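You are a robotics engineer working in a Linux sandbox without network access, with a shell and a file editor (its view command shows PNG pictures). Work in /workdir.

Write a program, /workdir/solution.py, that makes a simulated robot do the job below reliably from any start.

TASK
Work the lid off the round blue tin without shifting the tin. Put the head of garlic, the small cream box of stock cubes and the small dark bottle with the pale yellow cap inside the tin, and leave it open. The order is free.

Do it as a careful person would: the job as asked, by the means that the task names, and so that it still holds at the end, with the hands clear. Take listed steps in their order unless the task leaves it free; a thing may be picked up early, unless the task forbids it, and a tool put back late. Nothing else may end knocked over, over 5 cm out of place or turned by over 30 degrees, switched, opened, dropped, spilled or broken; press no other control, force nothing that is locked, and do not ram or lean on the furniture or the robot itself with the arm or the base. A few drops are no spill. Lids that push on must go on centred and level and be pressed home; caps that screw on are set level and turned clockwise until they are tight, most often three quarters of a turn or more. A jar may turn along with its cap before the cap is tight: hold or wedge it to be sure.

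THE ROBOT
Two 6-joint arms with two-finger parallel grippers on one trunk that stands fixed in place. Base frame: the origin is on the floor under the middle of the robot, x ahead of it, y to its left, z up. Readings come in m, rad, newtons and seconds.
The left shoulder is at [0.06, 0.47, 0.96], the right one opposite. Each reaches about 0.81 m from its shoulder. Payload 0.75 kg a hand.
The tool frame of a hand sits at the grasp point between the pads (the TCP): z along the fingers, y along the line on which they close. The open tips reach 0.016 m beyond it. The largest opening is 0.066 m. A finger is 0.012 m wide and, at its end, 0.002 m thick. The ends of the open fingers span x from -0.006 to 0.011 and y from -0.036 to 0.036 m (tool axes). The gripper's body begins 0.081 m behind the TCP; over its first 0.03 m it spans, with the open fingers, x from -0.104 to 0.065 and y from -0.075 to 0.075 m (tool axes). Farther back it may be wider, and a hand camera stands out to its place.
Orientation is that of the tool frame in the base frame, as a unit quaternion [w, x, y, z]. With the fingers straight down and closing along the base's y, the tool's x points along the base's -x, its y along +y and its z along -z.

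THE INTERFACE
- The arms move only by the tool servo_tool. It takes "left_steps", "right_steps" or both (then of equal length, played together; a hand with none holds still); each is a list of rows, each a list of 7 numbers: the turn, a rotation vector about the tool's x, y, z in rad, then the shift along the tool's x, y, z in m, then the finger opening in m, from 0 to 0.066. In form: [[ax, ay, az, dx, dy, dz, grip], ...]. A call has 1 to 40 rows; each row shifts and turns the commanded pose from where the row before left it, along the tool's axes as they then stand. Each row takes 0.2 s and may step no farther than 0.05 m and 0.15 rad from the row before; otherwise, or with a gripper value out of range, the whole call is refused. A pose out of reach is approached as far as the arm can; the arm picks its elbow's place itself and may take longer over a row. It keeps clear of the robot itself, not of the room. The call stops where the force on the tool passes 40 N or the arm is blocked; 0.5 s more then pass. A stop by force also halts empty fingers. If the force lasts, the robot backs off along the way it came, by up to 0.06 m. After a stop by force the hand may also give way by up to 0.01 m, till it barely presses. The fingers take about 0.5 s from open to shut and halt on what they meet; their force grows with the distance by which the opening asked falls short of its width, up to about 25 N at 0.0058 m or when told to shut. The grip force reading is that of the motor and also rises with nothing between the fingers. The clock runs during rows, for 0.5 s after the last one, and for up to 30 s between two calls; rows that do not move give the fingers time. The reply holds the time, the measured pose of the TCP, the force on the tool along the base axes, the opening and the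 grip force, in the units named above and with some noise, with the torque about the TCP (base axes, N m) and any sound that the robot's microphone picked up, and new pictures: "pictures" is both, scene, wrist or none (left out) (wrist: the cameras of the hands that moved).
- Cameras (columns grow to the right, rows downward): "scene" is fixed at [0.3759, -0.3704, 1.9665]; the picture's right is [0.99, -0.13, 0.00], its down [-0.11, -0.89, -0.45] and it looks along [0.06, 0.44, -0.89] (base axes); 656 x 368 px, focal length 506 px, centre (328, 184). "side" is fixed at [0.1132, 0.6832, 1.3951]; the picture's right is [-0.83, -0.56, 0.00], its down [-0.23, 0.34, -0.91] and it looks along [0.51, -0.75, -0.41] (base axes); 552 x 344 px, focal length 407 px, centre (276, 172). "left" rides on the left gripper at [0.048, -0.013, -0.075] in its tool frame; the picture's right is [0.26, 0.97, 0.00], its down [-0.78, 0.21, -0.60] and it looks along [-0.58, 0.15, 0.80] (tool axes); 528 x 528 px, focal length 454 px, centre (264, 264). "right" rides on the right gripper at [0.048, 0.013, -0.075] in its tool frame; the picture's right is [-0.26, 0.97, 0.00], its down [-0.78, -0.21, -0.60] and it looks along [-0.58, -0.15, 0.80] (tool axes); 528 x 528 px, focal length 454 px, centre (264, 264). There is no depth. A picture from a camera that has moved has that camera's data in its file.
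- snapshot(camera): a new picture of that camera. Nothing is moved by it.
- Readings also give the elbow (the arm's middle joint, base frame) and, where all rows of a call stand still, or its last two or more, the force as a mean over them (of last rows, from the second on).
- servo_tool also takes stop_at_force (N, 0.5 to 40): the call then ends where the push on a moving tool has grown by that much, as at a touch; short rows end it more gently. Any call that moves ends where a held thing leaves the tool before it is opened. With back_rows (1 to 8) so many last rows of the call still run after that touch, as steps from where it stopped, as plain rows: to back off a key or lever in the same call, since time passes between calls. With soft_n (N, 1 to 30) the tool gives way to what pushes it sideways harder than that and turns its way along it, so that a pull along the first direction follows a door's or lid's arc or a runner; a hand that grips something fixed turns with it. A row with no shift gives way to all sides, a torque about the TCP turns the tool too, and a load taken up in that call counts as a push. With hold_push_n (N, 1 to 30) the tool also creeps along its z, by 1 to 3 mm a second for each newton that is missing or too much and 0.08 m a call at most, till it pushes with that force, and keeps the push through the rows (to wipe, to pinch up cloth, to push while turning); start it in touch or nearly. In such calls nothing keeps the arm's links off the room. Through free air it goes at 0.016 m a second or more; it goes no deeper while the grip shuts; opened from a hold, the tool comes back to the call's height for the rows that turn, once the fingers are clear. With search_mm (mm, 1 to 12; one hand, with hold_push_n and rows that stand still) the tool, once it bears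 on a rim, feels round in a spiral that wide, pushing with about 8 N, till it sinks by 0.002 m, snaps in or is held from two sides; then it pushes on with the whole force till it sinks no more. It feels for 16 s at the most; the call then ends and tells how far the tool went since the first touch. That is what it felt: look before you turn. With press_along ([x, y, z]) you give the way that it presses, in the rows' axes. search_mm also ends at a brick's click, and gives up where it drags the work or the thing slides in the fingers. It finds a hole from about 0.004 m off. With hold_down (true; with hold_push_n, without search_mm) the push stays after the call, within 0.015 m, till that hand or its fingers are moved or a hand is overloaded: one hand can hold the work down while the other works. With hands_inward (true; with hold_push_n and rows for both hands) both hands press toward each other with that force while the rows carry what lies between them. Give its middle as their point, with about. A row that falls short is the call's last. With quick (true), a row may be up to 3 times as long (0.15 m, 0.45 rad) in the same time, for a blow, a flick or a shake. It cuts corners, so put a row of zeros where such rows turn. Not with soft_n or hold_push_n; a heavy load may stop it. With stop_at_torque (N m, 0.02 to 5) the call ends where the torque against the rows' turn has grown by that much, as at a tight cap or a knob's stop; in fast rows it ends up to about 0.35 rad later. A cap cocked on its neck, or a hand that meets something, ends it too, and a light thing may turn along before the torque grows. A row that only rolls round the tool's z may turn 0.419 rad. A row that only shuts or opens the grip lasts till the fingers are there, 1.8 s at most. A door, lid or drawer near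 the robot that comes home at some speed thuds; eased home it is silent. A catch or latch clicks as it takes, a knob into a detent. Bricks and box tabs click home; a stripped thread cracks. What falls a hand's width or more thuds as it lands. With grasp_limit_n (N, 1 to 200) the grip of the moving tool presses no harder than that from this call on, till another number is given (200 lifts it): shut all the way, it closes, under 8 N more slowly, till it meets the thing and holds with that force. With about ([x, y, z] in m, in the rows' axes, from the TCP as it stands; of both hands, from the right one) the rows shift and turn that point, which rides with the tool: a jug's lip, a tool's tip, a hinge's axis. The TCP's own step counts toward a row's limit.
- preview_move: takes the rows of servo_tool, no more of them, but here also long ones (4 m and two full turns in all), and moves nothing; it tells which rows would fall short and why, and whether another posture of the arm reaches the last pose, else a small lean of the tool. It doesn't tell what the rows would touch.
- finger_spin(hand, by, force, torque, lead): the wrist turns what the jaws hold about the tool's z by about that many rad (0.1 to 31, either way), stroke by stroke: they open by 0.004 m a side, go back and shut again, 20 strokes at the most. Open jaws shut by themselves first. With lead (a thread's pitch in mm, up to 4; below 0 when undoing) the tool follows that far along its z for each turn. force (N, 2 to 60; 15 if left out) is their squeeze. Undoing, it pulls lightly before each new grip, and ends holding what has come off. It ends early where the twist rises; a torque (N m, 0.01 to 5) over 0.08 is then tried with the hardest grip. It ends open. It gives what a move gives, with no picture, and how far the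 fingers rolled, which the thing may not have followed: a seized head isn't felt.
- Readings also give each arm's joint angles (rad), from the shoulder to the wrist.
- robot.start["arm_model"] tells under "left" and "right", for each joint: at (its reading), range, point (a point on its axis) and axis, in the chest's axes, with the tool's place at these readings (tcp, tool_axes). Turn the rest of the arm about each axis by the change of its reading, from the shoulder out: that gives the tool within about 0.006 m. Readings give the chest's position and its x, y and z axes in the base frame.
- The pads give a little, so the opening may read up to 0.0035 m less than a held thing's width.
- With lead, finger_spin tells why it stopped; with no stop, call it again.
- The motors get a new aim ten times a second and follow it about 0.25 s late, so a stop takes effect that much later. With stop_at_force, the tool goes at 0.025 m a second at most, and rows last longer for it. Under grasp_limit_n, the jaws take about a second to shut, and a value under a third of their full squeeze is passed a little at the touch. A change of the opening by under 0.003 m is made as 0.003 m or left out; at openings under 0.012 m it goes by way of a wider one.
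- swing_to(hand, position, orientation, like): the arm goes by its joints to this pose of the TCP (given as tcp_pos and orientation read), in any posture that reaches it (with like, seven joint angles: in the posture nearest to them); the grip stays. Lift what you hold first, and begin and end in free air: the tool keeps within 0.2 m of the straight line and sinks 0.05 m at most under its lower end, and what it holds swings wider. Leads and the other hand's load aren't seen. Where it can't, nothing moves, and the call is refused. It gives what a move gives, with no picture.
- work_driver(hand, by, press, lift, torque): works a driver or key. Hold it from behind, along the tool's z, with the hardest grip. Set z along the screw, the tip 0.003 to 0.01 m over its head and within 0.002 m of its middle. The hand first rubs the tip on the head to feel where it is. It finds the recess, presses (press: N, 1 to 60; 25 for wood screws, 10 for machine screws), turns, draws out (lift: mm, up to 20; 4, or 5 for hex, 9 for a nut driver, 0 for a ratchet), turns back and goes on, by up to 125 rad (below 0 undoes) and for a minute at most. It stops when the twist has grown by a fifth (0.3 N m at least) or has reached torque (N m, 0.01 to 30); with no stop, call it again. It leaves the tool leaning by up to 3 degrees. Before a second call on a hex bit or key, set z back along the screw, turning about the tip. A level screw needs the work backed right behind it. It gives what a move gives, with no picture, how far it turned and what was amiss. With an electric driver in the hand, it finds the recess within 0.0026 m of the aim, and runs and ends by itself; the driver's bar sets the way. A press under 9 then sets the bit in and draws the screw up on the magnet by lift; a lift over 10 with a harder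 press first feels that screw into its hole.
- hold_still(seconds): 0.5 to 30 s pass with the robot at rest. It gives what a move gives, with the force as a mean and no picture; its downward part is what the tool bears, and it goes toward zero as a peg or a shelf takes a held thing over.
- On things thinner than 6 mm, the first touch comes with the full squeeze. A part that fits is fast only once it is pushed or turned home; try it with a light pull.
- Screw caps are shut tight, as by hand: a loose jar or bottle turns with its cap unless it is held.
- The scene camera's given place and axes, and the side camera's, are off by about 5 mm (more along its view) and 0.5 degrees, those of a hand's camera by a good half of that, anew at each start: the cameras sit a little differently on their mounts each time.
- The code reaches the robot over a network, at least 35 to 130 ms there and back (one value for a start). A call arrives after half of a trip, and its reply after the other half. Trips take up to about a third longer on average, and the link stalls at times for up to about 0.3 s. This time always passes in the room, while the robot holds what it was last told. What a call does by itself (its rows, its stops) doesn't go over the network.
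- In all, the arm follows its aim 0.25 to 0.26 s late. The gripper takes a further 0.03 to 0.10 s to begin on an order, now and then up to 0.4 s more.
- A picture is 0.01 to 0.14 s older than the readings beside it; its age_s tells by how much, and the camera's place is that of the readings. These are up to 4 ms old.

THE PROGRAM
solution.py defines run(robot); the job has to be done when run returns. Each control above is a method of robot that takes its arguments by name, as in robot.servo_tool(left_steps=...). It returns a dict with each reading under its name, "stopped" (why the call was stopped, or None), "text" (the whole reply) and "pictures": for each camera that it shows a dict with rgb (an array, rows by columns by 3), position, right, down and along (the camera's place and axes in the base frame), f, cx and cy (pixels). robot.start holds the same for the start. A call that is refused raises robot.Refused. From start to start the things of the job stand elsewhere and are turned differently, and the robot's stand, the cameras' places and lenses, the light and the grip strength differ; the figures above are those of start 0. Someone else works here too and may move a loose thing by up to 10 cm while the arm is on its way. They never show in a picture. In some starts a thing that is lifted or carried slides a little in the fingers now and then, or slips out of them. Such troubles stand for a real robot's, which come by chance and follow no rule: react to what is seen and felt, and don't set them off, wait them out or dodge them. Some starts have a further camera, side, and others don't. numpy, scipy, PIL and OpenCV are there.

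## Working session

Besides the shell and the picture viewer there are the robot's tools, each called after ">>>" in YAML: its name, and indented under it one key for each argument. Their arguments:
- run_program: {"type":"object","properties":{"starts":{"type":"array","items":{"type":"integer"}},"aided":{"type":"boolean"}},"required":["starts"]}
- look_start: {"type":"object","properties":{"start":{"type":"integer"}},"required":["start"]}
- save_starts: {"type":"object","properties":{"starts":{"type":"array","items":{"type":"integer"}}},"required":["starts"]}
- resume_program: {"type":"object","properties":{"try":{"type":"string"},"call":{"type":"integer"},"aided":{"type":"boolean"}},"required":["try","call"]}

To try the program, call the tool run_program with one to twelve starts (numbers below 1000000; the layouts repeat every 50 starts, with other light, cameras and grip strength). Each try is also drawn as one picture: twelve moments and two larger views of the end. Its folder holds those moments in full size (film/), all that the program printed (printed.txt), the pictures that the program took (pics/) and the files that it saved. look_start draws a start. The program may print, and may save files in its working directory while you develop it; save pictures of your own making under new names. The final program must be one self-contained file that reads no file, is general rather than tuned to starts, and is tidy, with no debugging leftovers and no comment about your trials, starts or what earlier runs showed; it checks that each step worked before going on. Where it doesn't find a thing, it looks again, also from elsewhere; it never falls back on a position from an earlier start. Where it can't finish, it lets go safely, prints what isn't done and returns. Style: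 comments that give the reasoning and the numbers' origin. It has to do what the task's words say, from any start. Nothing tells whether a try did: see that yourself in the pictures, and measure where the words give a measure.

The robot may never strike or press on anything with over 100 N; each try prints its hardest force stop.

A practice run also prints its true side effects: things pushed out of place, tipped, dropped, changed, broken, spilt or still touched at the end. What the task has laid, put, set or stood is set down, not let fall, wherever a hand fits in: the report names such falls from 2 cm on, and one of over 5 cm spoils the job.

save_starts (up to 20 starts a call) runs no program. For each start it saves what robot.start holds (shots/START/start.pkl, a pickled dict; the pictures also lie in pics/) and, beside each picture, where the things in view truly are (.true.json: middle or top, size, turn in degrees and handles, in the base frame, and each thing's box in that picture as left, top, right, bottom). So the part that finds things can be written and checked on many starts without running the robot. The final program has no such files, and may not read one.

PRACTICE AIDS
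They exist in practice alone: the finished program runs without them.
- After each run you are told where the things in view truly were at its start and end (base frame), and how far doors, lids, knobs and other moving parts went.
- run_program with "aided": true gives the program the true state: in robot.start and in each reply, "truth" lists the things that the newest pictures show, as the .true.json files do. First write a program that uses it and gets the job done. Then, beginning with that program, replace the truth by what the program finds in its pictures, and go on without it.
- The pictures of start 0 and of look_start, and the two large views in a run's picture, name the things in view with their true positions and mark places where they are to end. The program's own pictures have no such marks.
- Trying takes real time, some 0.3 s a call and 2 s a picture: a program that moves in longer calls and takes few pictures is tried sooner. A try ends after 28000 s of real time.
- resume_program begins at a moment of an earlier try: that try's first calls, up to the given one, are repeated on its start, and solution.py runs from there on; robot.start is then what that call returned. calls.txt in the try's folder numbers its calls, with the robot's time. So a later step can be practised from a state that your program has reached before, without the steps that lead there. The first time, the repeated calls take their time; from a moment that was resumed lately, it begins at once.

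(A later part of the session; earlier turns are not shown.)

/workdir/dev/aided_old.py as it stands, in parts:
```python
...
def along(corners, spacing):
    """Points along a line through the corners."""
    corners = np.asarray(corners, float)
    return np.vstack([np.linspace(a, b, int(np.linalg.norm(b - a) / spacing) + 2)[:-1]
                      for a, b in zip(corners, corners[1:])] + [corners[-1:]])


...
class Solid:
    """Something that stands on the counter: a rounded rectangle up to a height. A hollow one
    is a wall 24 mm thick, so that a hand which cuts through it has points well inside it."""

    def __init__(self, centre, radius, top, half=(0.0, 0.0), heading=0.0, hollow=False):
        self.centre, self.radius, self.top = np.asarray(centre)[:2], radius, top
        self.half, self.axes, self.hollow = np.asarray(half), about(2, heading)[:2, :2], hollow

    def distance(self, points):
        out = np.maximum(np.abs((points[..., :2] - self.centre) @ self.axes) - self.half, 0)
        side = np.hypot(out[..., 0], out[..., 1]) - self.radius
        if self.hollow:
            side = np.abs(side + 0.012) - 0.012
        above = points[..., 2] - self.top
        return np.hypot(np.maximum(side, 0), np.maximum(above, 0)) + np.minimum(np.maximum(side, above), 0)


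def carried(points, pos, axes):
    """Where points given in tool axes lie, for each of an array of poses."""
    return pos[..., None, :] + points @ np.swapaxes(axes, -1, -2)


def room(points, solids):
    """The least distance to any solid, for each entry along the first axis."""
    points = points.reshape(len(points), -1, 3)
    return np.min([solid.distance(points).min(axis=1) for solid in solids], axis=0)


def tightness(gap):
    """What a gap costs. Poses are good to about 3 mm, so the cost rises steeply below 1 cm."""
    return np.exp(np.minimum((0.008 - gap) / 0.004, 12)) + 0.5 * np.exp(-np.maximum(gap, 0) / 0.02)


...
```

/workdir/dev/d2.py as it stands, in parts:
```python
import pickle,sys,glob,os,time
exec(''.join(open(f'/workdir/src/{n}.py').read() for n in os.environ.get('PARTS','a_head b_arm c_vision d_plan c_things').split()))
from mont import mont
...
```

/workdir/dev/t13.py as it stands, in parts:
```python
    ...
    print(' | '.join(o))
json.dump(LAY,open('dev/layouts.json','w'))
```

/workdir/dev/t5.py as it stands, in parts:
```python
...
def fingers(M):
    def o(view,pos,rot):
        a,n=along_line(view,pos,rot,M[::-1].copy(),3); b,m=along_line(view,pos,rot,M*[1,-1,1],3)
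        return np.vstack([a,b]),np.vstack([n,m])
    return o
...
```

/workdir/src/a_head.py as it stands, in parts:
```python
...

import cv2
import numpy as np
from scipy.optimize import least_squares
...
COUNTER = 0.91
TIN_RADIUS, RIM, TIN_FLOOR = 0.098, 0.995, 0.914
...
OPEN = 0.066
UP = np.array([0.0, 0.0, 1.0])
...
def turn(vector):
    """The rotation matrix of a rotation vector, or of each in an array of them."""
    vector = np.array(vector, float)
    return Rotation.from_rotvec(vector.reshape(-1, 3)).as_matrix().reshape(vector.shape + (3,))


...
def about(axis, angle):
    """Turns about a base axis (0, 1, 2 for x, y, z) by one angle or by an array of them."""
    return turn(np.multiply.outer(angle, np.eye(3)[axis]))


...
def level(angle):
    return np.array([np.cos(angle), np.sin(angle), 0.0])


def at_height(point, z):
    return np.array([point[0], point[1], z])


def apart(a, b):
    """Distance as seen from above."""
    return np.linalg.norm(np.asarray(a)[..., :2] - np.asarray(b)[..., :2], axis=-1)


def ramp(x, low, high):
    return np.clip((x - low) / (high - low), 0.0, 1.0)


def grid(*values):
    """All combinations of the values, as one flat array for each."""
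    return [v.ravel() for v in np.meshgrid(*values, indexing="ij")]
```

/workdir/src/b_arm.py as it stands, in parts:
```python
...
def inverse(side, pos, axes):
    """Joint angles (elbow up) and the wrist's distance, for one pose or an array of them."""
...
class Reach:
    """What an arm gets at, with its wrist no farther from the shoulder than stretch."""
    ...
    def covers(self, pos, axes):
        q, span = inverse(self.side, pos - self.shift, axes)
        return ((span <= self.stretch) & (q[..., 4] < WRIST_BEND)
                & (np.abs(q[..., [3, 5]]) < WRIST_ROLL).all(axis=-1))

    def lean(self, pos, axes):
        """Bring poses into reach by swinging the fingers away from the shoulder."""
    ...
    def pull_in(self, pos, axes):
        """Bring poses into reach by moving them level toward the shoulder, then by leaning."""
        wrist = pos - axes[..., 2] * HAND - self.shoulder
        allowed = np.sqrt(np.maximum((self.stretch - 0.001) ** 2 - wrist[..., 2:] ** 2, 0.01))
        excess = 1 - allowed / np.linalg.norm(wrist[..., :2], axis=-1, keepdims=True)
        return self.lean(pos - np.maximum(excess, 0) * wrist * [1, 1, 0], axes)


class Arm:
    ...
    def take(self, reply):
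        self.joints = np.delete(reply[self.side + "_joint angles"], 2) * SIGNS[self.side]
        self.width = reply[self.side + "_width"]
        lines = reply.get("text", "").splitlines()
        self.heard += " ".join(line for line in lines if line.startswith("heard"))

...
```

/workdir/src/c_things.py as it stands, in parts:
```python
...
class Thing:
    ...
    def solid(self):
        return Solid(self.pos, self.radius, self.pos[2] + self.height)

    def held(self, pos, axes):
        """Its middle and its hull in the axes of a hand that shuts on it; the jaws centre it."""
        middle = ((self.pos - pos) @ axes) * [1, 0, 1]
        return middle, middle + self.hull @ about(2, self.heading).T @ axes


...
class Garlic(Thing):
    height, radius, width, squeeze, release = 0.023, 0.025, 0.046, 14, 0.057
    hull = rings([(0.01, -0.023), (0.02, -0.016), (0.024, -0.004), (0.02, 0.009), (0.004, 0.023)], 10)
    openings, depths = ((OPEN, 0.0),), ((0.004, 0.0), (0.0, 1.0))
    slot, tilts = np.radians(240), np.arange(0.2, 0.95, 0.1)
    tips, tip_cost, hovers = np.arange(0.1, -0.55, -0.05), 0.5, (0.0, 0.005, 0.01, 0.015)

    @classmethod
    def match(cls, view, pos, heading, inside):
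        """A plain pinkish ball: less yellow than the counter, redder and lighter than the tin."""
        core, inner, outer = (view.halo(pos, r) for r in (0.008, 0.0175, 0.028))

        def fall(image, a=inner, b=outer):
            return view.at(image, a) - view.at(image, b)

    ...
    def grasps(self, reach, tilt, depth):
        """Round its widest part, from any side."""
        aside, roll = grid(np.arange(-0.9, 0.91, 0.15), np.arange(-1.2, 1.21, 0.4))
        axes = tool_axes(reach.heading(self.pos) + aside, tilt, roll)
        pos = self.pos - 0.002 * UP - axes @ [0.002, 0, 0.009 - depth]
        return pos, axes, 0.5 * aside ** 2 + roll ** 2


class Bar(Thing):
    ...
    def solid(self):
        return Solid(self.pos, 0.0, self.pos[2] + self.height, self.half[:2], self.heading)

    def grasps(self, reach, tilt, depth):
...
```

```bash
cd /workdir; cat > src/d_plan.py <<'EOF'
# ------------------------------------------------------------------------------- the planning

def along(corners, spacing):
    """Points along a line through the corners."""
    corners = np.asarray(corners, float)
    return np.vstack([np.linspace(a, b, int(np.linalg.norm(b - a) / spacing) + 2)[:-1]
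                      for a, b in zip(corners, corners[1:])] + [corners[-1:]])


# The edges of one half of the hand that can come near something, in tool axes: from the
# gripper's given sizes and from its pictures. The finger's are those of shut jaws.
FINGER_EDGES = np.vstack([
    along([[0.009, 0.003, 0.016], [0.019, 0.019, -0.035], [0.028, 0.019, -0.06]], 0.009),
    along([[-0.003, 0.003, 0.016], [-0.019, 0.019, -0.035], [-0.03, 0.019, -0.06]], 0.012),
    along([[0.009, 0.0, 0.016], [0.028, 0.0, -0.058]], 0.009)])
BODY_EDGES = np.vstack([
    along([[0.03, 0.0, -0.075], [0.03, 0.075, -0.075], [-0.03, 0.075, -0.075]], 0.015),
    along([[0.04, 0.025, -0.073], [0.065, 0.025, -0.078], [0.065, 0.008, -0.078]], 0.012),
    along([[0.065, 0.02, -0.095], [0.065, 0.02, -0.14], [0.04, 0.02, -0.22]], 0.025),
    along([[-0.05, 0.03, -0.085], [-0.11, 0.03, -0.095], [-0.11, 0.03, -0.14]], 0.02)])
# A load is carried this far above what it passes, as it may slide by 2 cm in the fingers.
HEADROOM = 0.027


def hand_points(opening):
    half = np.vstack([FINGER_EDGES + [0, opening / 2, 0], BODY_EDGES])
    return np.vstack([half, half * [1, -1, 1]])


class Solid:
    """Something that stands on the counter: a rounded rectangle up to a height. A hollow one
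    is a wall 24 mm thick, so that a hand which cuts through it has points well inside it."""

    def __init__(self, centre, radius, top, half=(0.0, 0.0), heading=0.0, hollow=False):
        self.centre, self.radius, self.top = np.asarray(centre)[:2], radius, top
        self.half, self.axes, self.hollow = np.asarray(half), about(2, heading)[:2, :2], hollow

    def distance(self, points):
        out = np.maximum(np.abs((points[..., :2] - self.centre) @ self.axes) - self.half, 0)
        side = np.hypot(out[..., 0], out[..., 1]) - self.radius
        if self.hollow:
            side = np.abs(side + 0.012) - 0.012
        above = points[..., 2] - self.top
        return (np.hypot(np.maximum(side, 0), np.maximum(above, 0))
                + np.minimum(np.maximum(side, above), 0))


def carried(points, pos, axes):
    """Where points given in tool axes lie, for each of an array of poses."""
    return pos[..., None, :] + points @ np.swapaxes(axes, -1, -2)


def room(points, solids):
    """The least distance to any solid, for each entry along the first axis."""
    points = points.reshape(len(points), -1, 3)
    return np.min([solid.distance(points).min(axis=1) for solid in solids], axis=0)


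def tightness(gap):
    """What a gap costs. Poses are good to about 3 mm, so the cost rises steeply below 1 cm."""
    return (np.exp(np.minimum((0.008 - gap) / 0.004, 12))
            + 0.5 * np.exp(-np.maximum(gap, 0) / 0.02))


def poses_of(way, k):
    return list(zip(way[0][k], way[1][k]))


class Planner:
    """Weighs ways to bring one thing into the tin. A way that would touch something, or that
    leaves the arm's reach, costs more than HOPELESS."""

    HOPELESS = 40.0

    def __init__(self, thing, tin, solids, shunned):
        self.thing, self.tin, self.shunned = thing, tin, shunned
        self.outside = solids + [Solid(tin, TIN_RADIUS, RIM)]
        self.inside = solids + [Solid(tin, TIN_RADIUS + 0.022, RIM, hollow=True)]
        line = np.linspace(thing.pos, tin, 20)
        passed = [solid.top for solid in self.outside if solid.distance(line).min() < 0.07]
        self.rise = max(passed) + HEADROOM - COUNTER

    def whole_move(self, arms):
        """The pick that is cheapest together with the put that it leads to, or None."""
        best, limit = None, self.HOPELESS
        for choices in itertools.product(STRETCHES, self.thing.openings, self.thing.depths):
            (stretch, opening, depth), tolls = zip(*choices)
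            picks = [self.pick(arm, stretch, tilt, depth, opening)
                     for arm in arms for tilt in self.thing.tilts if sum(tolls) + 1 < limit]
            for pick in sorted(filter(None, picks), key=lambda pick: pick.cost):
                put = sum(tolls) + pick.cost < limit and self.put(pick.arm, pick.poses[-1])
                if put and sum(tolls) + pick.cost + put.cost < limit:
                    best, limit = pick, sum(tolls) + pick.cost + put.cost
        return best

    def pick(self, arm, stretch, tilt, depth, opening):
        """The best way down to the thing and up with it, for one tilt of the hand."""
        thing, reach = self.thing, Reach(arm, stretch)
        pos, axes, cost = thing.grasps(reach, tilt, depth)
        fine = reach.covers(pos, axes) & reach.covers(pos + 0.012 * UP, axes)
        if not fine.any():
            return None
        pos, axes, cost = pos[fine, None], axes[fine, None], cost[fine]
        # The way in starts 7.5 cm back, where the camera has the whole thing in view.
        back = axes @ [0.012, 0.0, -0.075] * [[1.0], [0.4], [0.0]] + np.outer([0, 0.008, 0], UP)
        down = reach.pull_in(pos + back, axes)
        over = reach.pull_in(down[0][:, :1] + np.outer([0.05, 0.0], UP), down[1][:, :1])
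        up = reach.pull_in(pos + np.outer([0, 0.012, 0.03, 0.06, 0.09, self.rise], UP), axes)
        hand = np.concatenate([carried(hand_points(OPEN), *over),
                               carried(hand_points(opening), *down),
                               carried(hand_points(thing.width), *up)], axis=1)
        load = thing.pos + thing.hull @ about(2, thing.heading).T + (up[0] - pos)[:, 2:, None]
        gap = np.minimum(room(hand, self.outside), hand[..., 2].min(axis=(1, 2)) - COUNTER + 0.004)
        # The jars and the cooker at the back are not known one by one. So no part of the hand
        # should get much farther back than the thing itself.
        behind = np.maximum(hand[..., 0].max(axis=(1, 2)) - thing.pos[0] - 0.03, 0)
        cost = (cost + tightness(gap) + tightness(room(load, self.outside) + 0.008)
                + thing.crowding * behind + self.HOPELESS * ~reach.covers(*down).all(axis=1))
        k = np.argmin(cost)
        return SimpleNamespace(arm=arm, poses=poses_of(down, k), lift=poses_of(up, k)[1:],
                               opening=opening, cost=cost[k], gap=gap[k])

    def put(self, arm, grasp):
        """The best way down into the tin for a hand that shut in the pose grasp, or None."""
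        best, limit = None, self.HOPELESS
        for stretch, toll in STRETCHES:
            put = toll + 1 < limit and self.put_within(Reach(arm, stretch), grasp)
            if put and toll + put.cost < limit:
                put.cost += toll
                best, limit = put, put.cost
        return best

    def put_within(self, reach, grasp):
        thing, tin = self.thing, self.tin
        middle, body = thing.held(*grasp)
        radius, angle, aside, tip, hover = grid(
            np.arange(0.0, 0.06, 0.011), thing.slot + np.radians(np.arange(-120, 121, 15)),
            thing.asides, thing.tips, thing.hovers)
        spot = tin + radius[:, None] * np.c_[np.cos(angle), np.sin(angle), 0 * angle]
        facing = np.arctan2(-grasp[1][0, 1], grasp[1][1, 1])
        heading = reach.heading(spot) + aside
        axes = about(2, heading) @ about(1, -tip) @ about(2, -facing) @ grasp[1]
        pos = spot - axes @ middle
        pos[:, 2] = TIN_FLOOR - (body @ axes[:, 2].T).min(axis=0) + hover
        cost = (thing.tip_cost * np.abs(tip) + 0.5 * aside ** 2 + 150 * hover
                + thing.slot_cost * apart(spot, tin + 0.05 * level(thing.slot))
                + sum(6 * ramp(apart(spot, place), 0.025, 0.0) for place in self.shunned))
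        keep = np.flatnonzero(reach.covers(pos, axes) & reach.covers(pos + 0.015 * UP, axes))
        if not len(keep):
            return None
        # Only the places with most room at the bottom are worth checking all the way down.
        hand, first = hand_points(thing.release), cost[keep]
        for points, count in ((body, 2500), (hand, 60)):
            first = first + tightness(room(carried(points, pos[keep], axes[keep]), self.inside))
            order = np.argsort(first)[:count]
            keep, first = keep[order], first[order]
        rises = np.outer([self.rise + COUNTER - TIN_FLOOR, 0.085, 0.06, 0.04, 0.02, 0.0], UP)
        way = reach.lean(pos[keep, None] + rises, axes[keep, None])
        gaps = [room(carried(points, *way), self.inside) for points in (hand, body)]
        cost = (cost[keep] + tightness(gaps[0]) + tightness(gaps[1])
                + self.HOPELESS * ~reach.covers(*way).all(axis=1))
        k = np.argmin(cost)
        end = type(thing)(at_height(spot[keep[k]], TIN_FLOOR + thing.height),
                          thing.heading + heading[keep[k]] - facing)
        return SimpleNamespace(poses=poses_of(way, k), hover=hover[keep[k]], end=end,
                               cost=cost[k], gap=min(gaps[0][k], gaps[1][k]))


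EOF
python - <<'EOF'
import re
p='/workdir/src/a_head.py'; s=open(p).read()
s=s.replace("import cv2\n","import itertools\nfrom types import SimpleNamespace\n\nimport cv2\n",1)
open(p,'w').write(s)
EOF
cat > dev/t14.py <<'EOF'
import json,time,sys
exec(''.join(open(f'/workdir/src/{n}.py').read() for n in 'a_head b_arm c_vision c_things d_plan'.split()))
class R: start={s+k:v for s in SHOULDER for k,v in (('_joint angles',[0,0,0,1,0,1,0]),('_width',.066))}
arms=[Arm(R,s) for s in SHOULDER]
LAY=json.load(open('dev/layouts.json'))
LAY['x']=dict(tin=[.49,-.12],box=[.58,.15,50],gar=[.5,-.27,0],bot=[.65,0.0,0])
LAY['y']=dict(tin=[.54,.08],box=[.6,.25,70],gar=[.55,-.07,0],bot=[.7,0.22,0])
LAY['z']=dict(tin=[.54,.03],box=[.55,.16,0],gar=[.45,-.2,0],bot=[.74,0.15,0])
for s,l in LAY.items():
    if sys.argv[1:] and s not in sys.argv[1:]: continue
    tin=np.r_[l['tin'],RIM]
    T=[c(np.r_[l[k][:2],z],np.radians(l[k][2])) for c,k,z in ((Box,'box',.935),(Garlic,'gar',.933),(Bottle,'bot',.965))]
    o=f'{s:>2}'; t0=time.time()
    for i,t in enumerate(T):
        P=Planner(t,tin,[u.solid() for u in T if u is not t],[])
        p=P.whole_move(arms)
        if not p: o+=' | NONE'; continue
        q=P.put(p.arm,p.poses[-1]); T[i]=q.end; d=q.end.pos-tin
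        tl=lambda A:np.degrees(np.arccos(-A[2,2])); sp=max(inverse(p.arm.side,*x)[1] for x in p.poses+p.lift+q.poses)
        o+=f' | {p.arm.side[0]} {p.cost:4.1f}+{q.cost:4.1f} o{p.opening*1000:2.0f} t{tl(p.poses[-1][1]):2.0f}>{tl(q.poses[0][1]):2.0f}>{tl(q.poses[-1][1]):2.0f} g{p.gap*1000:3.0f},{q.gap*1000:3.0f} h{q.hover*1000:2.0f} r{np.hypot(*d[:2])*1000:2.0f}@{np.degrees(np.arctan2(d[1],d[0])):4.0f} {sp*1000:.0f}'
    print(o,f'{time.time()-t0:.1f}s')
EOF
python dev/t14.py
```

```text
 0 | l  1.7+ 1.5 o58 t17>25>17 g 27, 12 h 0 r33@ 115 579 | l  0.7+ 2.0 o66 t52>42>32 g 13, 11 h 0 r44@ -60 580 | l  0.0+ 2.3 o48 t69>66>66 g 69, 12 h 0 r55@  15 579 12.0s
 1 | l  1.2+ 0.9 o58 t 0> 3> 0 g 29, 15 h 0 r44@ 115 578 | l  0.7+ 1.2 o66 t40>24>17 g 12, 20 h 0 r44@ -75 578 | l  0.0+ 0.6 o48 t52>52>52 g 72, 18 h 0 r55@   0 575 7.4s
 2 | r  1.7+ 2.9 o58 t46>39>39 g 22, 11 h 0 r44@  85 579 | r  1.1+ 0.7 o66 t11> 6>11 g 13, 18 h 0 r44@-120 579 | l  0.0+ 1.3 o48 t66>79>66 g 80, 10 h 0 r44@ -15 580 11.1s
 3 | l  0.3+ 4.1 o58 t34>46>34 g 35, 10 h15 r33@ 130 579 | r  1.1+ 2.4 o66 t11>12> 0 g 13,  8 h 0 r44@-135 579 | l  0.0+ 0.9 o48 t63>75>63 g 78, 15 h 0 r44@ -15 580 16.6s
 4 | l  0.8+ 0.9 o58 t 0> 3> 0 g 29, 15 h 0 r44@ 115 578 | l  0.7+ 1.3 o66 t52>25>23 g 13, 17 h 0 r44@ -75 579 | l  0.0+ 0.6 o48 t43>43>43 g 53, 18 h 0 r55@   0 579 5.4s
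 5 | l  1.4+ 3.2 o58 t29>37>25 g 14,  6 h 0 r33@ 115 578 | r  1.1+ 1.2 o66 t11> 4> 9 g 13, 12 h 0 r44@-120 578 | l  0.1+ 0.7 o48 t54>63>54 g 38, 17 h 0 r55@   0 579 13.1s
 6 | l  1.2+ 3.2 o58 t29>37>25 g 27,  6 h 0 r33@ 115 578 | r  1.1+ 1.3 o66 t11> 2>11 g 13, 12 h 0 r55@-120 579 | l  0.0+ 0.7 o48 t54>63>54 g 68, 17 h 0 r55@   0 579 14.3s
 7 | l  1.7+ 1.1 o58 t 6> 6> 6 g 19, 22 h 0 r33@ 115 580 | l  0.6+ 1.4 o66 t52>26>23 g 15, 19 h 0 r55@ -75 596 | l  0.0+ 0.5 o48 t49>49>49 g 80, 20 h 0 r55@   0 542 19.9s
 8 | l  0.5+ 5.1 o58 t29>43>33 g 27,  7 h15 r33@ 130 580 | r  0.5+ 8.7 o66 t34>29>17 g 15,  3 h10 r44@-135 588 | l  0.0+ 0.8 o48 t63>75>63 g 85, 18 h 0 r44@ -15 580 28.7s
 9 | l  1.1+ 3.2 o58 t29>37>25 g 27,  6 h 0 r33@ 115 578 | r  1.0+ 1.2 o66 t11> 2>11 g 13, 12 h 0 r55@-120 579 | l  0.0+ 0.7 o48 t54>63>54 g 91, 17 h 0 r55@   0 579 14.6s
10 | l  0.9+ 4.1 o58 t34>46>34 g 35, 10 h15 r33@ 130 579 | r  0.9+ 2.6 o66 t29>12> 0 g 12,  7 h 0 r44@-135 579 | l  0.1+ 1.2 o48 t66>76>66 g 47, 11 h 0 r44@ -15 580 21.1s
11 | l  5.2+ 3.4 o48 t24>30>19 g  6,  9 h 0 r22@ 145 580 | r  1.0+ 2.2 o66 t23>13> 3 g 12, 10 h 0 r44@-120 578 | l  0.3+ 0.6 o48 t52>53>52 g 22, 18 h 0 r55@   0 579 25.7s
12 | l  0.9+ 2.7 o58 t23>33>23 g 27,  9 h 5 r33@ 130 580 | r  1.0+ 4.9 o66 t23>23>11 g 12,  7 h15 r44@-120 580 | l  0.0+ 0.6 o48 t57>62>57 g 73, 20 h 0 r55@   0 577 20.1s
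13 | l  1.0+ 1.1 o58 t 6> 6> 6 g 23, 22 h 0 r33@ 115 580 | l  1.8+ 1.5 o66 t52>26>23 g  8, 18 h 0 r55@ -75 596 | l  0.0+ 0.5 o48 t43>43>43 g 53, 20 h 0 r55@   0 556 24.1s
14 | l  0.6+ 1.5 o58 t17>26>17 g 27, 12 h 0 r33@ 115 578 | r  1.0+ 1.8 o66 t17>13> 3 g 12, 10 h 0 r44@-120 578 | l  0.0+ 0.5 o48 t54>54>54 g 69, 20 h 0 r55@   0 579 9.4s
15 | l  1.2+ 0.9 o58 t 0> 3> 0 g 29, 15 h 0 r44@ 115 578 | l  0.6+ 1.3 o66 t52>25>23 g 13, 17 h 0 r44@ -75 579 | l  0.0+ 0.6 o48 t43>43>43 g 63, 18 h 0 r55@   0 549 7.1s
16 | l  0.9+ 1.0 o58 t 6>16> 6 g 28, 23 h 0 r33@ 115 578 | l  0.9+ 1.4 o66 t52>35>26 g 11, 19 h 0 r55@ -75 589 | l  0.1+ 0.5 o48 t52>52>52 g 45, 21 h 0 r55@   0 578 16.1s
17 | l  0.7+ 1.5 o58 t17>26>17 g 27, 12 h 0 r33@ 115 578 | r  1.3+ 1.8 o66 t11>13> 3 g 13, 10 h 0 r44@-120 578 | l  0.2+ 0.5 o48 t54>54>54 g 30, 20 h 0 r55@   0 579 12.3s
18 | l  0.6+ 2.7 o58 t23>33>23 g 27,  9 h 5 r33@ 130 580 | r  1.0+ 5.0 o66 t23>23>11 g 12,  7 h15 r44@-120 580 | l  0.3+ 0.6 o48 t57>62>57 g 23, 20 h 0 r55@   0 579 22.3s
19 | l  0.8+ 1.0 o58 t 6>16> 6 g 28, 23 h 0 r33@ 115 578 | r  0.6+ 4.9 o66 t34>26>14 g 15,  5 h10 r44@-105 579 | l  0.0+ 0.5 o48 t52>52>52 g 88, 20 h 0 r55@   0 563 22.0s
 x | l  3.0+13.9 o58 t37>55>45 g 27,  0 h15 r33@ 160 590 | r  0.8+ 2.2 o66 t40>24>14 g 12, 16 h 0 r44@  -0 580 | l  0.1+ 2.0 o48 t72>72>72 g 37, 12 h 0 r55@  75 579 16.7s
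 y | l  3.2+ 1.5 o58 t16>26>16 g 22, 11 h 0 r44@ 115 580 | NONE | l  0.0+ 0.4 o48 t49>50>49 g 52, 20 h 0 r44@   0 579 10.6s
 z | l  5.4+ 4.7 o42 t32>37>25 g  4,  8 h 5 r22@ 175 579 | r  0.7+22.5 o66 t29>40>32 g 16, -1 h15 r33@-135 589 | l  0.1+ 2.0 o48 t72>72>72 g 38, 12 h 0 r55@  90 579 32.3s
```

```bash
cd /workdir; python - <<'EOF'
p='/workdir/src/a_head.py'; s=open(p).read()
s=s.replace('''    return turn(np.multiply.outer(angle, np.eye(3)[axis]))
''','''    matrix = np.zeros(np.shape(angle) + (3, 3))
    i, j = (axis + 1) % 3, (axis + 2) % 3
    matrix[..., axis, axis] = 1
    matrix[..., i, i] = matrix[..., j, j] = np.cos(angle)
    matrix[..., j, i] = np.sin(angle)
    matrix[..., i, j] = -matrix[..., j, i]
    return matrix
''')
open(p,'w').write(s)
EOF
python -m cProfile -s cumtime dev/t14.py 8 12 2>&1 | head -40
```

```text
 8 | l  0.5+ 5.1 o58 t29>43>33 g 27,  7 h15 r33@ 130 580 | r  0.5+ 8.7 o66 t34>29>17 g 15,  3 h10 r44@-135 588 | l  0.0+ 0.8 o48 t63>75>63 g 85, 18 h 0 r44@ -15 580 29.8s
12 | l  0.9+ 2.7 o58 t23>33>23 g 27,  9 h 5 r33@ 130 580 | r  1.0+ 4.9 o66 t23>23>11 g 12,  7 h15 r44@-120 580 | l  0.0+ 0.6 o48 t57>62>57 g 73, 20 h 0 r55@   0 577 21.9s
         1409660 function calls (1393486 primitive calls) in 52.200 seconds

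   Ordered by: cumulative time

   ncalls  tottime  percall  cumtime  percall filename:lineno(function)
    510/1    0.021    0.000   52.201   52.201 {built-in method builtins.exec}
        1    0.001    0.001   52.201   52.201 t14.py:1(<module>)
        6    0.009    0.002   50.778    8.463 <string>:932(whole_move)
      223    0.013    0.000   48.062    0.216 <string>:972(put)
      521    2.825    0.005   48.048    0.092 <string>:982(put_within)
     2426    0.081    0.000   36.657    0.015 <string>:902(room)
     7296   34.829    0.005   34.829    0.005 <string>:887(distance)
     7539    0.334    0.000    5.891    0.001 <string>:136(covers)
     7623    3.315    0.000    5.527    0.001 <string>:96(inverse)
     2657    4.149    0.002    4.161    0.002 <string>:897(carried)
      518    0.103    0.000    3.568    0.007 <string>:945(pick)
    29524    2.380    0.000    2.380    0.000 {method 'reduce' of 'numpy.ufunc' objects}
    20231    1.729    0.000    1.878    0.000 <string>:35(about)
     8048    0.025    0.000    1.812    0.000 {method 'min' of 'numpy.ndarray' objects}
     8048    0.017    0.000    1.787    0.000 _methods.py:45(_amin)
       71    0.004    0.000    1.530    0.022 __init__.py:1(<module>)
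     1184    0.121    0.000    0.993    0.001 <string>:141(lean)
    10034    0.123    0.000    0.676    0.000 _linalg.py:2623(norm)
    627/3    0.003    0.000    0.534    0.178 <frozen importlib._bootstrap>:1349(_find_and_load)
    625/3    0.002    0.000    0.534    0.178 <frozen importlib._bootstrap>:1304(_find_and_load_unlocked)
    598/4    0.002    0.000    0.533    0.133 <frozen importlib._bootstrap>:911(_load_unlocked)
    488/4    0.001    0.000    0.533    0.133 <frozen importlib._bootstrap_external>:1017(exec_module)
   1468/7    0.006    0.000    0.532    0.076 <frozen importlib._bootstrap>:480(_call_with_frames_removed)
   499/99    0.001    0.000    0.301    0.003 {built-in method builtins.__import__}
  498/227    0.001    0.000    0.297    0.001 <frozen importlib._bootstrap>:1398(_handle_fromlist)
        1    0.000    0.000    0.273    0.273 _optimize.py:1(<module>)
      693    0.021    0.000    0.263    0.000 <string>:156(pull_in)
    27751    0.027    0.000    0.251    0.000 fromnumeric.py:51(_wrapfunc)
      521    0.085    0.000    0.246    0.000 <string>:59(apart)
    88/57    0.000    0.000    0.222    0.004 <frozen importlib._bootstrap_external>:1323(exec_module)
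    88/57    0.016    0.000    0.221    0.004 {built-in method _imp.exec_dynamic}
     7623    0.173    0.000    0.185    0.000 shape_base.py:380(stack)
    15246    0.025    0.000    0.151    0.000 fromnumeric.py:2241(clip)
```

```bash
cd /workdir; python - <<'EOF'
p='/workdir/src/d_plan.py'; s=open(p).read()
a=s.index("    def __init__(self, centre, radius, top"); b=s.index("def carried(")
s=s[:a]+'''    def __init__(self, centre, radius, top, half=(0.0, 0.0), heading=0.0, hollow=False):
        self.centre, self.radius, self.top = np.asarray(centre)[:2], radius, top
        self.half, self.heading, self.hollow = half, heading, hollow

    def distance(self, points):
        x, y = points[..., 0] - self.centre[0], points[..., 1] - self.centre[1]
        if any(self.half):
            cos, sin, _ = level(self.heading)
            x, y = (np.maximum(np.abs(cos * x + sin * y) - self.half[0], 0),
                    np.maximum(np.abs(cos * y - sin * x) - self.half[1], 0))
        side, above = np.sqrt(x * x + y * y) - self.radius, points[..., 2] - self.top
        if self.hollow:
            side = np.abs(side + 0.012) - 0.012
        return np.where((side > 0) & (above > 0), np.sqrt(side * side + above * above),
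                        np.maximum(side, above))


'''+s[b:]
a=s.index("class Planner:")
s=s[:a]+'''class Planner:
    """Weighs ways to bring one thing into the tin. A way that would touch something, or that
    leaves the arm's reach, costs more than HOPELESS."""

    def __init__(self, thing, tin, solids, shunned):
        self.thing, self.tin, self.shunned = thing, tin, shunned
        self.outside = solids + [Solid(tin, TIN_RADIUS, RIM)]
        self.inside = [solid for solid in solids if apart(solid.centre, tin) < TIN_RADIUS
                       or solid.top > RIM] + [Solid(tin, TIN_RADIUS + 0.022, RIM, hollow=True)]
        line = np.linspace(thing.pos, tin, 20)
        passed = [solid.top for solid in self.outside if solid.distance(line).min() < 0.07]
        self.rise = max(passed) + HEADROOM - COUNTER

    def whole_move(self, arms):
        """The pick that is cheapest together with the put that it leads to, or None."""
        picks = []
        for choices in itertools.product(STRETCHES, self.thing.openings, self.thing.depths):
            (stretch, opening, depth), tolls = zip(*choices)
            for arm, tilt in itertools.product(arms, self.thing.tilts):
                picks += self.pick(arm, stretch, tilt, depth, opening, sum(tolls))
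        best, limit, tried = None, HOPELESS, set()
        for pick in sorted(picks, key=lambda pick: pick.cost):
            grasp = pick.arm.side, pick.poses[-1][0].round(4).tobytes()
            put = grasp not in tried and self.put(pick.arm, pick.poses[-1], limit - pick.cost)
            tried.add(grasp)
            if put:
                best, limit = pick, pick.cost + put.cost
        return best

    def pick(self, arm, stretch, tilt, depth, opening, toll):
        """The best way down to the thing and up with it for one tilt of the hand, if any."""
        thing, reach = self.thing, Reach(arm, stretch)
        pos, axes, cost = thing.grasps(reach, tilt, depth)
        fine = reach.covers(pos, axes) & reach.covers(pos + 0.012 * UP, axes)
        if not fine.any():
            return []
        pos, axes, cost = pos[fine, None], axes[fine, None], cost[fine]
        # The way in starts 7.5 cm back, where the camera has the whole thing in view.
        back = axes @ [0.012, 0.0, -0.075] * [[1.0], [0.4], [0.0]] + np.outer([0, 0.008, 0], UP)
        down = reach.pull_in(pos + back, axes)
        over = reach.pull_in(down[0][:, :1] + np.outer([0.05, 0.0], UP), down[1][:, :1])
        up = reach.pull_in(pos + np.outer([0, 0.012, 0.03, 0.06, 0.09, self.rise], UP), axes)
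        hand = np.concatenate([carried(hand_points(OPEN), *over),
                               carried(hand_points(opening), *down),
                               carried(hand_points(thing.width), *up)], axis=1)
        load = thing.pos + thing.hull @ about(2, thing.heading).T + (up[0] - pos)[:, 2:, None]
        gap = np.minimum(room(hand, self.outside), hand[..., 2].min(axis=(1, 2)) - COUNTER + 0.004)
        # The jars and the cooker at the back are not known one by one. So no part of the hand
        # should get much farther back than the thing itself.
        behind = np.maximum(hand[..., 0].max(axis=(1, 2)) - thing.pos[0] - 0.03, 0)
        cost = (cost + toll + tightness(gap) + tightness(room(load, self.outside) + 0.008)
                + thing.crowding * behind + HOPELESS * ~reach.covers(*down).all(axis=1))
        k = np.argmin(cost)
        return [SimpleNamespace(arm=arm, poses=poses_of(down, k), lift=poses_of(up, k)[1:],
                                opening=opening, cost=cost[k], gap=gap[k])]

    def put(self, arm, grasp, limit=HOPELESS):
        """The best way down into the tin for a hand that shut in the pose grasp; None if it
        costs more than limit."""
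        best = None
        for stretch, toll in STRETCHES:
            put = toll < limit and self.put_within(Reach(arm, stretch), grasp, toll, limit)
            if put and put.cost < limit:
                best, limit = put, put.cost
        return best

    def put_within(self, reach, grasp, toll, limit):
        thing, tin = self.thing, self.tin
        middle, body = thing.held(*grasp)
        radius, angle, aside, tip, hover = grid(
            np.arange(0.0, 0.06, 0.011), thing.slot + np.radians(np.arange(-120, 121, 15)),
            thing.asides, thing.tips, thing.hovers)
        spot = tin + radius[:, None] * np.c_[np.cos(angle), np.sin(angle), 0 * angle]
        # A drop of 2 cm already counts as a fall, so hovering gets dear before that.
        cost = (toll + thing.tip_cost * np.abs(tip) + 0.5 * aside ** 2 + 150 * hover
                + 700 * np.maximum(hover - 0.015, 0)
                + thing.slot_cost * apart(spot, tin + 0.05 * level(thing.slot))
                + sum(6 * ramp(apart(spot, place), 0.025, 0.0) for place in self.shunned))
        spot, aside, tip, hover, cost = (v[cost < limit] for v in (spot, aside, tip, hover, cost))
        facing = np.arctan2(-grasp[1][0, 1], grasp[1][1, 1])
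        heading = reach.heading(spot) + aside
        axes = about(2, heading) @ about(1, -tip) @ (about(2, -facing) @ grasp[1])
        pos = spot - axes @ middle
        pos[:, 2] = TIN_FLOOR - (body @ axes[:, 2].T).min(axis=0) + hover
        keep = np.flatnonzero(reach.covers(pos + 0.015 * UP, axes))
        if not len(keep):
            return None
        # Only the places with most room at the bottom are worth checking all the way down.
        hand = hand_points(thing.release)
        for thinned, count in ((7, 600), (1, 60)):
            first = cost[keep] + sum(
                tightness(room(carried(points[::thinned], pos[keep], axes[keep]), self.inside))
                for points in (hand, body))
            keep = keep[np.argsort(first)[:count]]
        rises = np.outer([self.rise + COUNTER - TIN_FLOOR, 0.085, 0.06, 0.04, 0.02, 0.0], UP)
        way = reach.lean(pos[keep, None] + rises, axes[keep, None])
        gaps = [room(carried(points, *way), self.inside) for points in (hand, body)]
        cost = (cost[keep] + tightness(gaps[0]) + tightness(gaps[1])
                + HOPELESS * ~reach.covers(*way).all(axis=1))
        k = np.argmin(cost)
        end = type(thing)(at_height(spot[keep[k]], TIN_FLOOR + thing.height),
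                          thing.heading + heading[keep[k]] - facing)
        return SimpleNamespace(poses=poses_of(way, k), hover=hover[keep[k]], end=end,
                               cost=cost[k], gap=min(gaps[0][k], gaps[1][k]))


'''
s=s.replace("HEADROOM = 0.027\n","HEADROOM = 0.027\nHOPELESS = 40.0\n")
open(p,'w').write(s)
p='/workdir/src/c_things.py'; s=open(p).read()
s=s.replace("    tips, tip_cost, hovers = np.arange(0.1, -0.55, -0.05), 0.5, (0.0, 0.005, 0.01, 0.015)\n",
"    tips, tip_cost = np.arange(0.1, -0.55, -0.05), 0.5\n    hovers = 0.0, 0.005, 0.01, 0.015, 0.025, 0.035\n")
open(p,'w').write(s)
EOF
python dev/t14.py
```

```text
 0 | l  1.7+ 1.5 o58 t17>25>17 g 27, 12 h 0 r33@ 115 579 | l  0.7+ 2.0 o66 t52>42>32 g 13, 11 h 0 r44@ -60 580 | l  0.0+ 2.3 o48 t69>66>66 g 69, 12 h 0 r55@  15 579 4.4s
 1 | l  1.2+ 0.9 o58 t 0> 3> 0 g 29, 15 h 0 r44@ 115 578 | l  0.7+ 1.2 o66 t40>24>17 g 12, 20 h 0 r44@ -75 578 | l  0.0+ 0.6 o48 t52>52>52 g 72, 18 h 0 r55@   0 575 3.6s
 2 | r  1.7+ 2.9 o58 t46>39>39 g 22, 11 h 0 r44@  85 579 | r  1.1+ 0.7 o66 t11> 6>11 g 13, 18 h 0 r44@-120 579 | l  0.0+ 1.3 o48 t66>79>66 g 80, 10 h 0 r44@ -15 580 3.2s
 3 | l  1.8+ 4.1 o58 t34>46>34 g 35, 10 h15 r33@ 130 579 | r  1.1+ 2.4 o66 t11>12> 0 g 13,  8 h 0 r44@-135 579 | l  0.0+ 0.9 o48 t63>75>63 g 78, 15 h 0 r44@ -15 580 2.5s
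 4 | l  0.8+ 0.9 o58 t 0> 3> 0 g 29, 15 h 0 r44@ 115 578 | l  0.7+ 1.3 o66 t52>25>23 g 13, 17 h 0 r44@ -75 579 | l  0.0+ 0.6 o48 t43>43>43 g 53, 18 h 0 r55@   0 579 2.9s
 5 | l  1.4+ 3.2 o58 t29>37>25 g 14,  6 h 0 r33@ 115 578 | r  1.1+ 1.2 o66 t11> 4> 9 g 13, 12 h 0 r44@-120 578 | l  0.1+ 0.7 o48 t54>63>54 g 38, 17 h 0 r55@   0 579 2.9s
 6 | l  1.2+ 3.2 o58 t29>37>25 g 27,  6 h 0 r33@ 115 578 | r  1.1+ 1.3 o66 t11> 2>11 g 13, 12 h 0 r55@-120 579 | l  0.0+ 0.7 o48 t54>63>54 g 68, 17 h 0 r55@   0 579 3.2s
 7 | l  1.7+ 1.1 o58 t 6> 6> 6 g 19, 22 h 0 r33@ 115 580 | l  6.6+ 1.4 o66 t52>26>23 g 15, 19 h 0 r55@ -75 596 | l  0.0+ 0.5 o48 t49>49>49 g 80, 20 h 0 r55@   0 542 4.2s
 8 | l  0.5+ 5.1 o58 t29>43>33 g 27,  7 h15 r33@ 130 580 | r  1.5+ 8.7 o66 t34>29>17 g 15,  3 h10 r44@-135 588 | l  0.0+ 0.8 o48 t63>75>63 g 85, 18 h 0 r44@ -15 580 3.3s
 9 | l  1.1+ 3.2 o58 t29>37>25 g 27,  6 h 0 r33@ 115 578 | r  1.0+ 1.2 o66 t11> 2>11 g 13, 12 h 0 r55@-120 579 | l  0.0+ 0.7 o48 t54>63>54 g 91, 17 h 0 r55@   0 579 3.2s
10 | l  2.4+ 4.1 o58 t34>46>34 g 35, 10 h15 r33@ 130 579 | r  0.9+ 2.6 o66 t29>12> 0 g 12,  7 h 0 r44@-135 579 | l  0.1+ 1.2 o48 t66>76>66 g 47, 11 h 0 r44@ -15 580 3.3s
11 | l  6.2+ 3.4 o48 t24>30>19 g  6,  9 h 0 r22@ 145 580 | r  1.0+ 2.2 o66 t23>13> 3 g 12, 10 h 0 r44@-120 578 | l  0.3+ 0.6 o48 t52>53>52 g 22, 18 h 0 r55@   0 579 3.1s
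12 | l  0.9+ 2.7 o58 t23>33>23 g 27,  9 h 5 r33@ 130 580 | r  1.0+ 4.9 o66 t23>23>11 g 12,  7 h15 r44@-120 580 | l  0.0+ 0.6 o48 t57>62>57 g 73, 20 h 0 r55@   0 577 3.7s
13 | l  1.0+ 1.1 o58 t 6> 6> 6 g 23, 22 h 0 r33@ 115 580 | l  6.8+ 1.5 o66 t52>26>23 g  8, 18 h 0 r55@ -75 596 | l  0.0+ 0.5 o48 t43>43>43 g 53, 20 h 0 r55@   0 556 4.3s
14 | l  0.6+ 1.5 o58 t17>26>17 g 27, 12 h 0 r33@ 115 578 | r  1.0+ 1.8 o66 t17>13> 3 g 12, 10 h 0 r44@-120 578 | l  0.0+ 0.5 o48 t54>54>54 g 69, 20 h 0 r55@   0 579 2.4s
15 | l  1.2+ 0.9 o58 t 0> 3> 0 g 29, 15 h 0 r44@ 115 578 | l  0.6+ 1.3 o66 t52>25>23 g 13, 17 h 0 r44@ -75 579 | l  0.0+ 0.6 o48 t43>43>43 g 63, 18 h 0 r55@   0 549 3.3s
16 | l  0.9+ 1.0 o58 t 6>16> 6 g 28, 23 h 0 r33@ 115 578 | l  2.9+ 1.4 o66 t52>35>26 g 11, 19 h 0 r55@ -75 589 | l  0.1+ 0.5 o48 t52>52>52 g 45, 21 h 0 r55@   0 578 3.7s
17 | l  0.7+ 1.5 o58 t17>26>17 g 27, 12 h 0 r33@ 115 578 | r  1.3+ 1.8 o66 t11>13> 3 g 13, 10 h 0 r44@-120 578 | l  0.2+ 0.5 o48 t54>54>54 g 30, 20 h 0 r55@   0 579 2.6s
18 | l  0.6+ 2.7 o58 t23>33>23 g 27,  9 h 5 r33@ 130 580 | r  0.7+ 5.3 o66 t40>23>11 g 12,  7 h15 r44@-135 579 | l  0.3+ 0.6 o48 t57>62>57 g 23, 20 h 0 r55@   0 579 3.9s
19 | l  0.8+ 1.0 o58 t 6>16> 6 g 28, 23 h 0 r33@ 115 578 | r  0.9+ 4.9 o66 t34>26>14 g 12,  5 h 0 r33@-120 578 | l  0.0+ 0.5 o48 t52>52>52 g 88, 20 h 0 r55@   0 563 3.4s
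 x | l  6.5+13.9 o58 t37>55>45 g 27,  0 h15 r33@ 160 590 | r  0.8+ 2.2 o66 t40>24>14 g 12, 16 h 0 r44@  -0 580 | l  0.1+ 2.0 o48 t72>72>72 g 37, 12 h 0 r55@  75 579 3.0s
 y | l  3.2+ 1.5 o58 t16>26>16 g 22, 11 h 0 r44@ 115 580 | r  0.7+27.8 o66 t46>55>43 g 12,  1 h35 r33@-120 589 | l  0.0+ 0.4 o48 t49>50>49 g 52, 20 h 0 r44@   0 579 2.5s
 z | l  8.4+ 4.7 o42 t32>37>25 g  4,  8 h 5 r22@ 175 579 | r  0.6+22.7 o66 t52>42>32 g 13, -1 h15 r33@-120 589 | l  0.1+ 2.0 o48 t72>72>72 g 38, 12 h 0 r55@  90 579 3.7s
```

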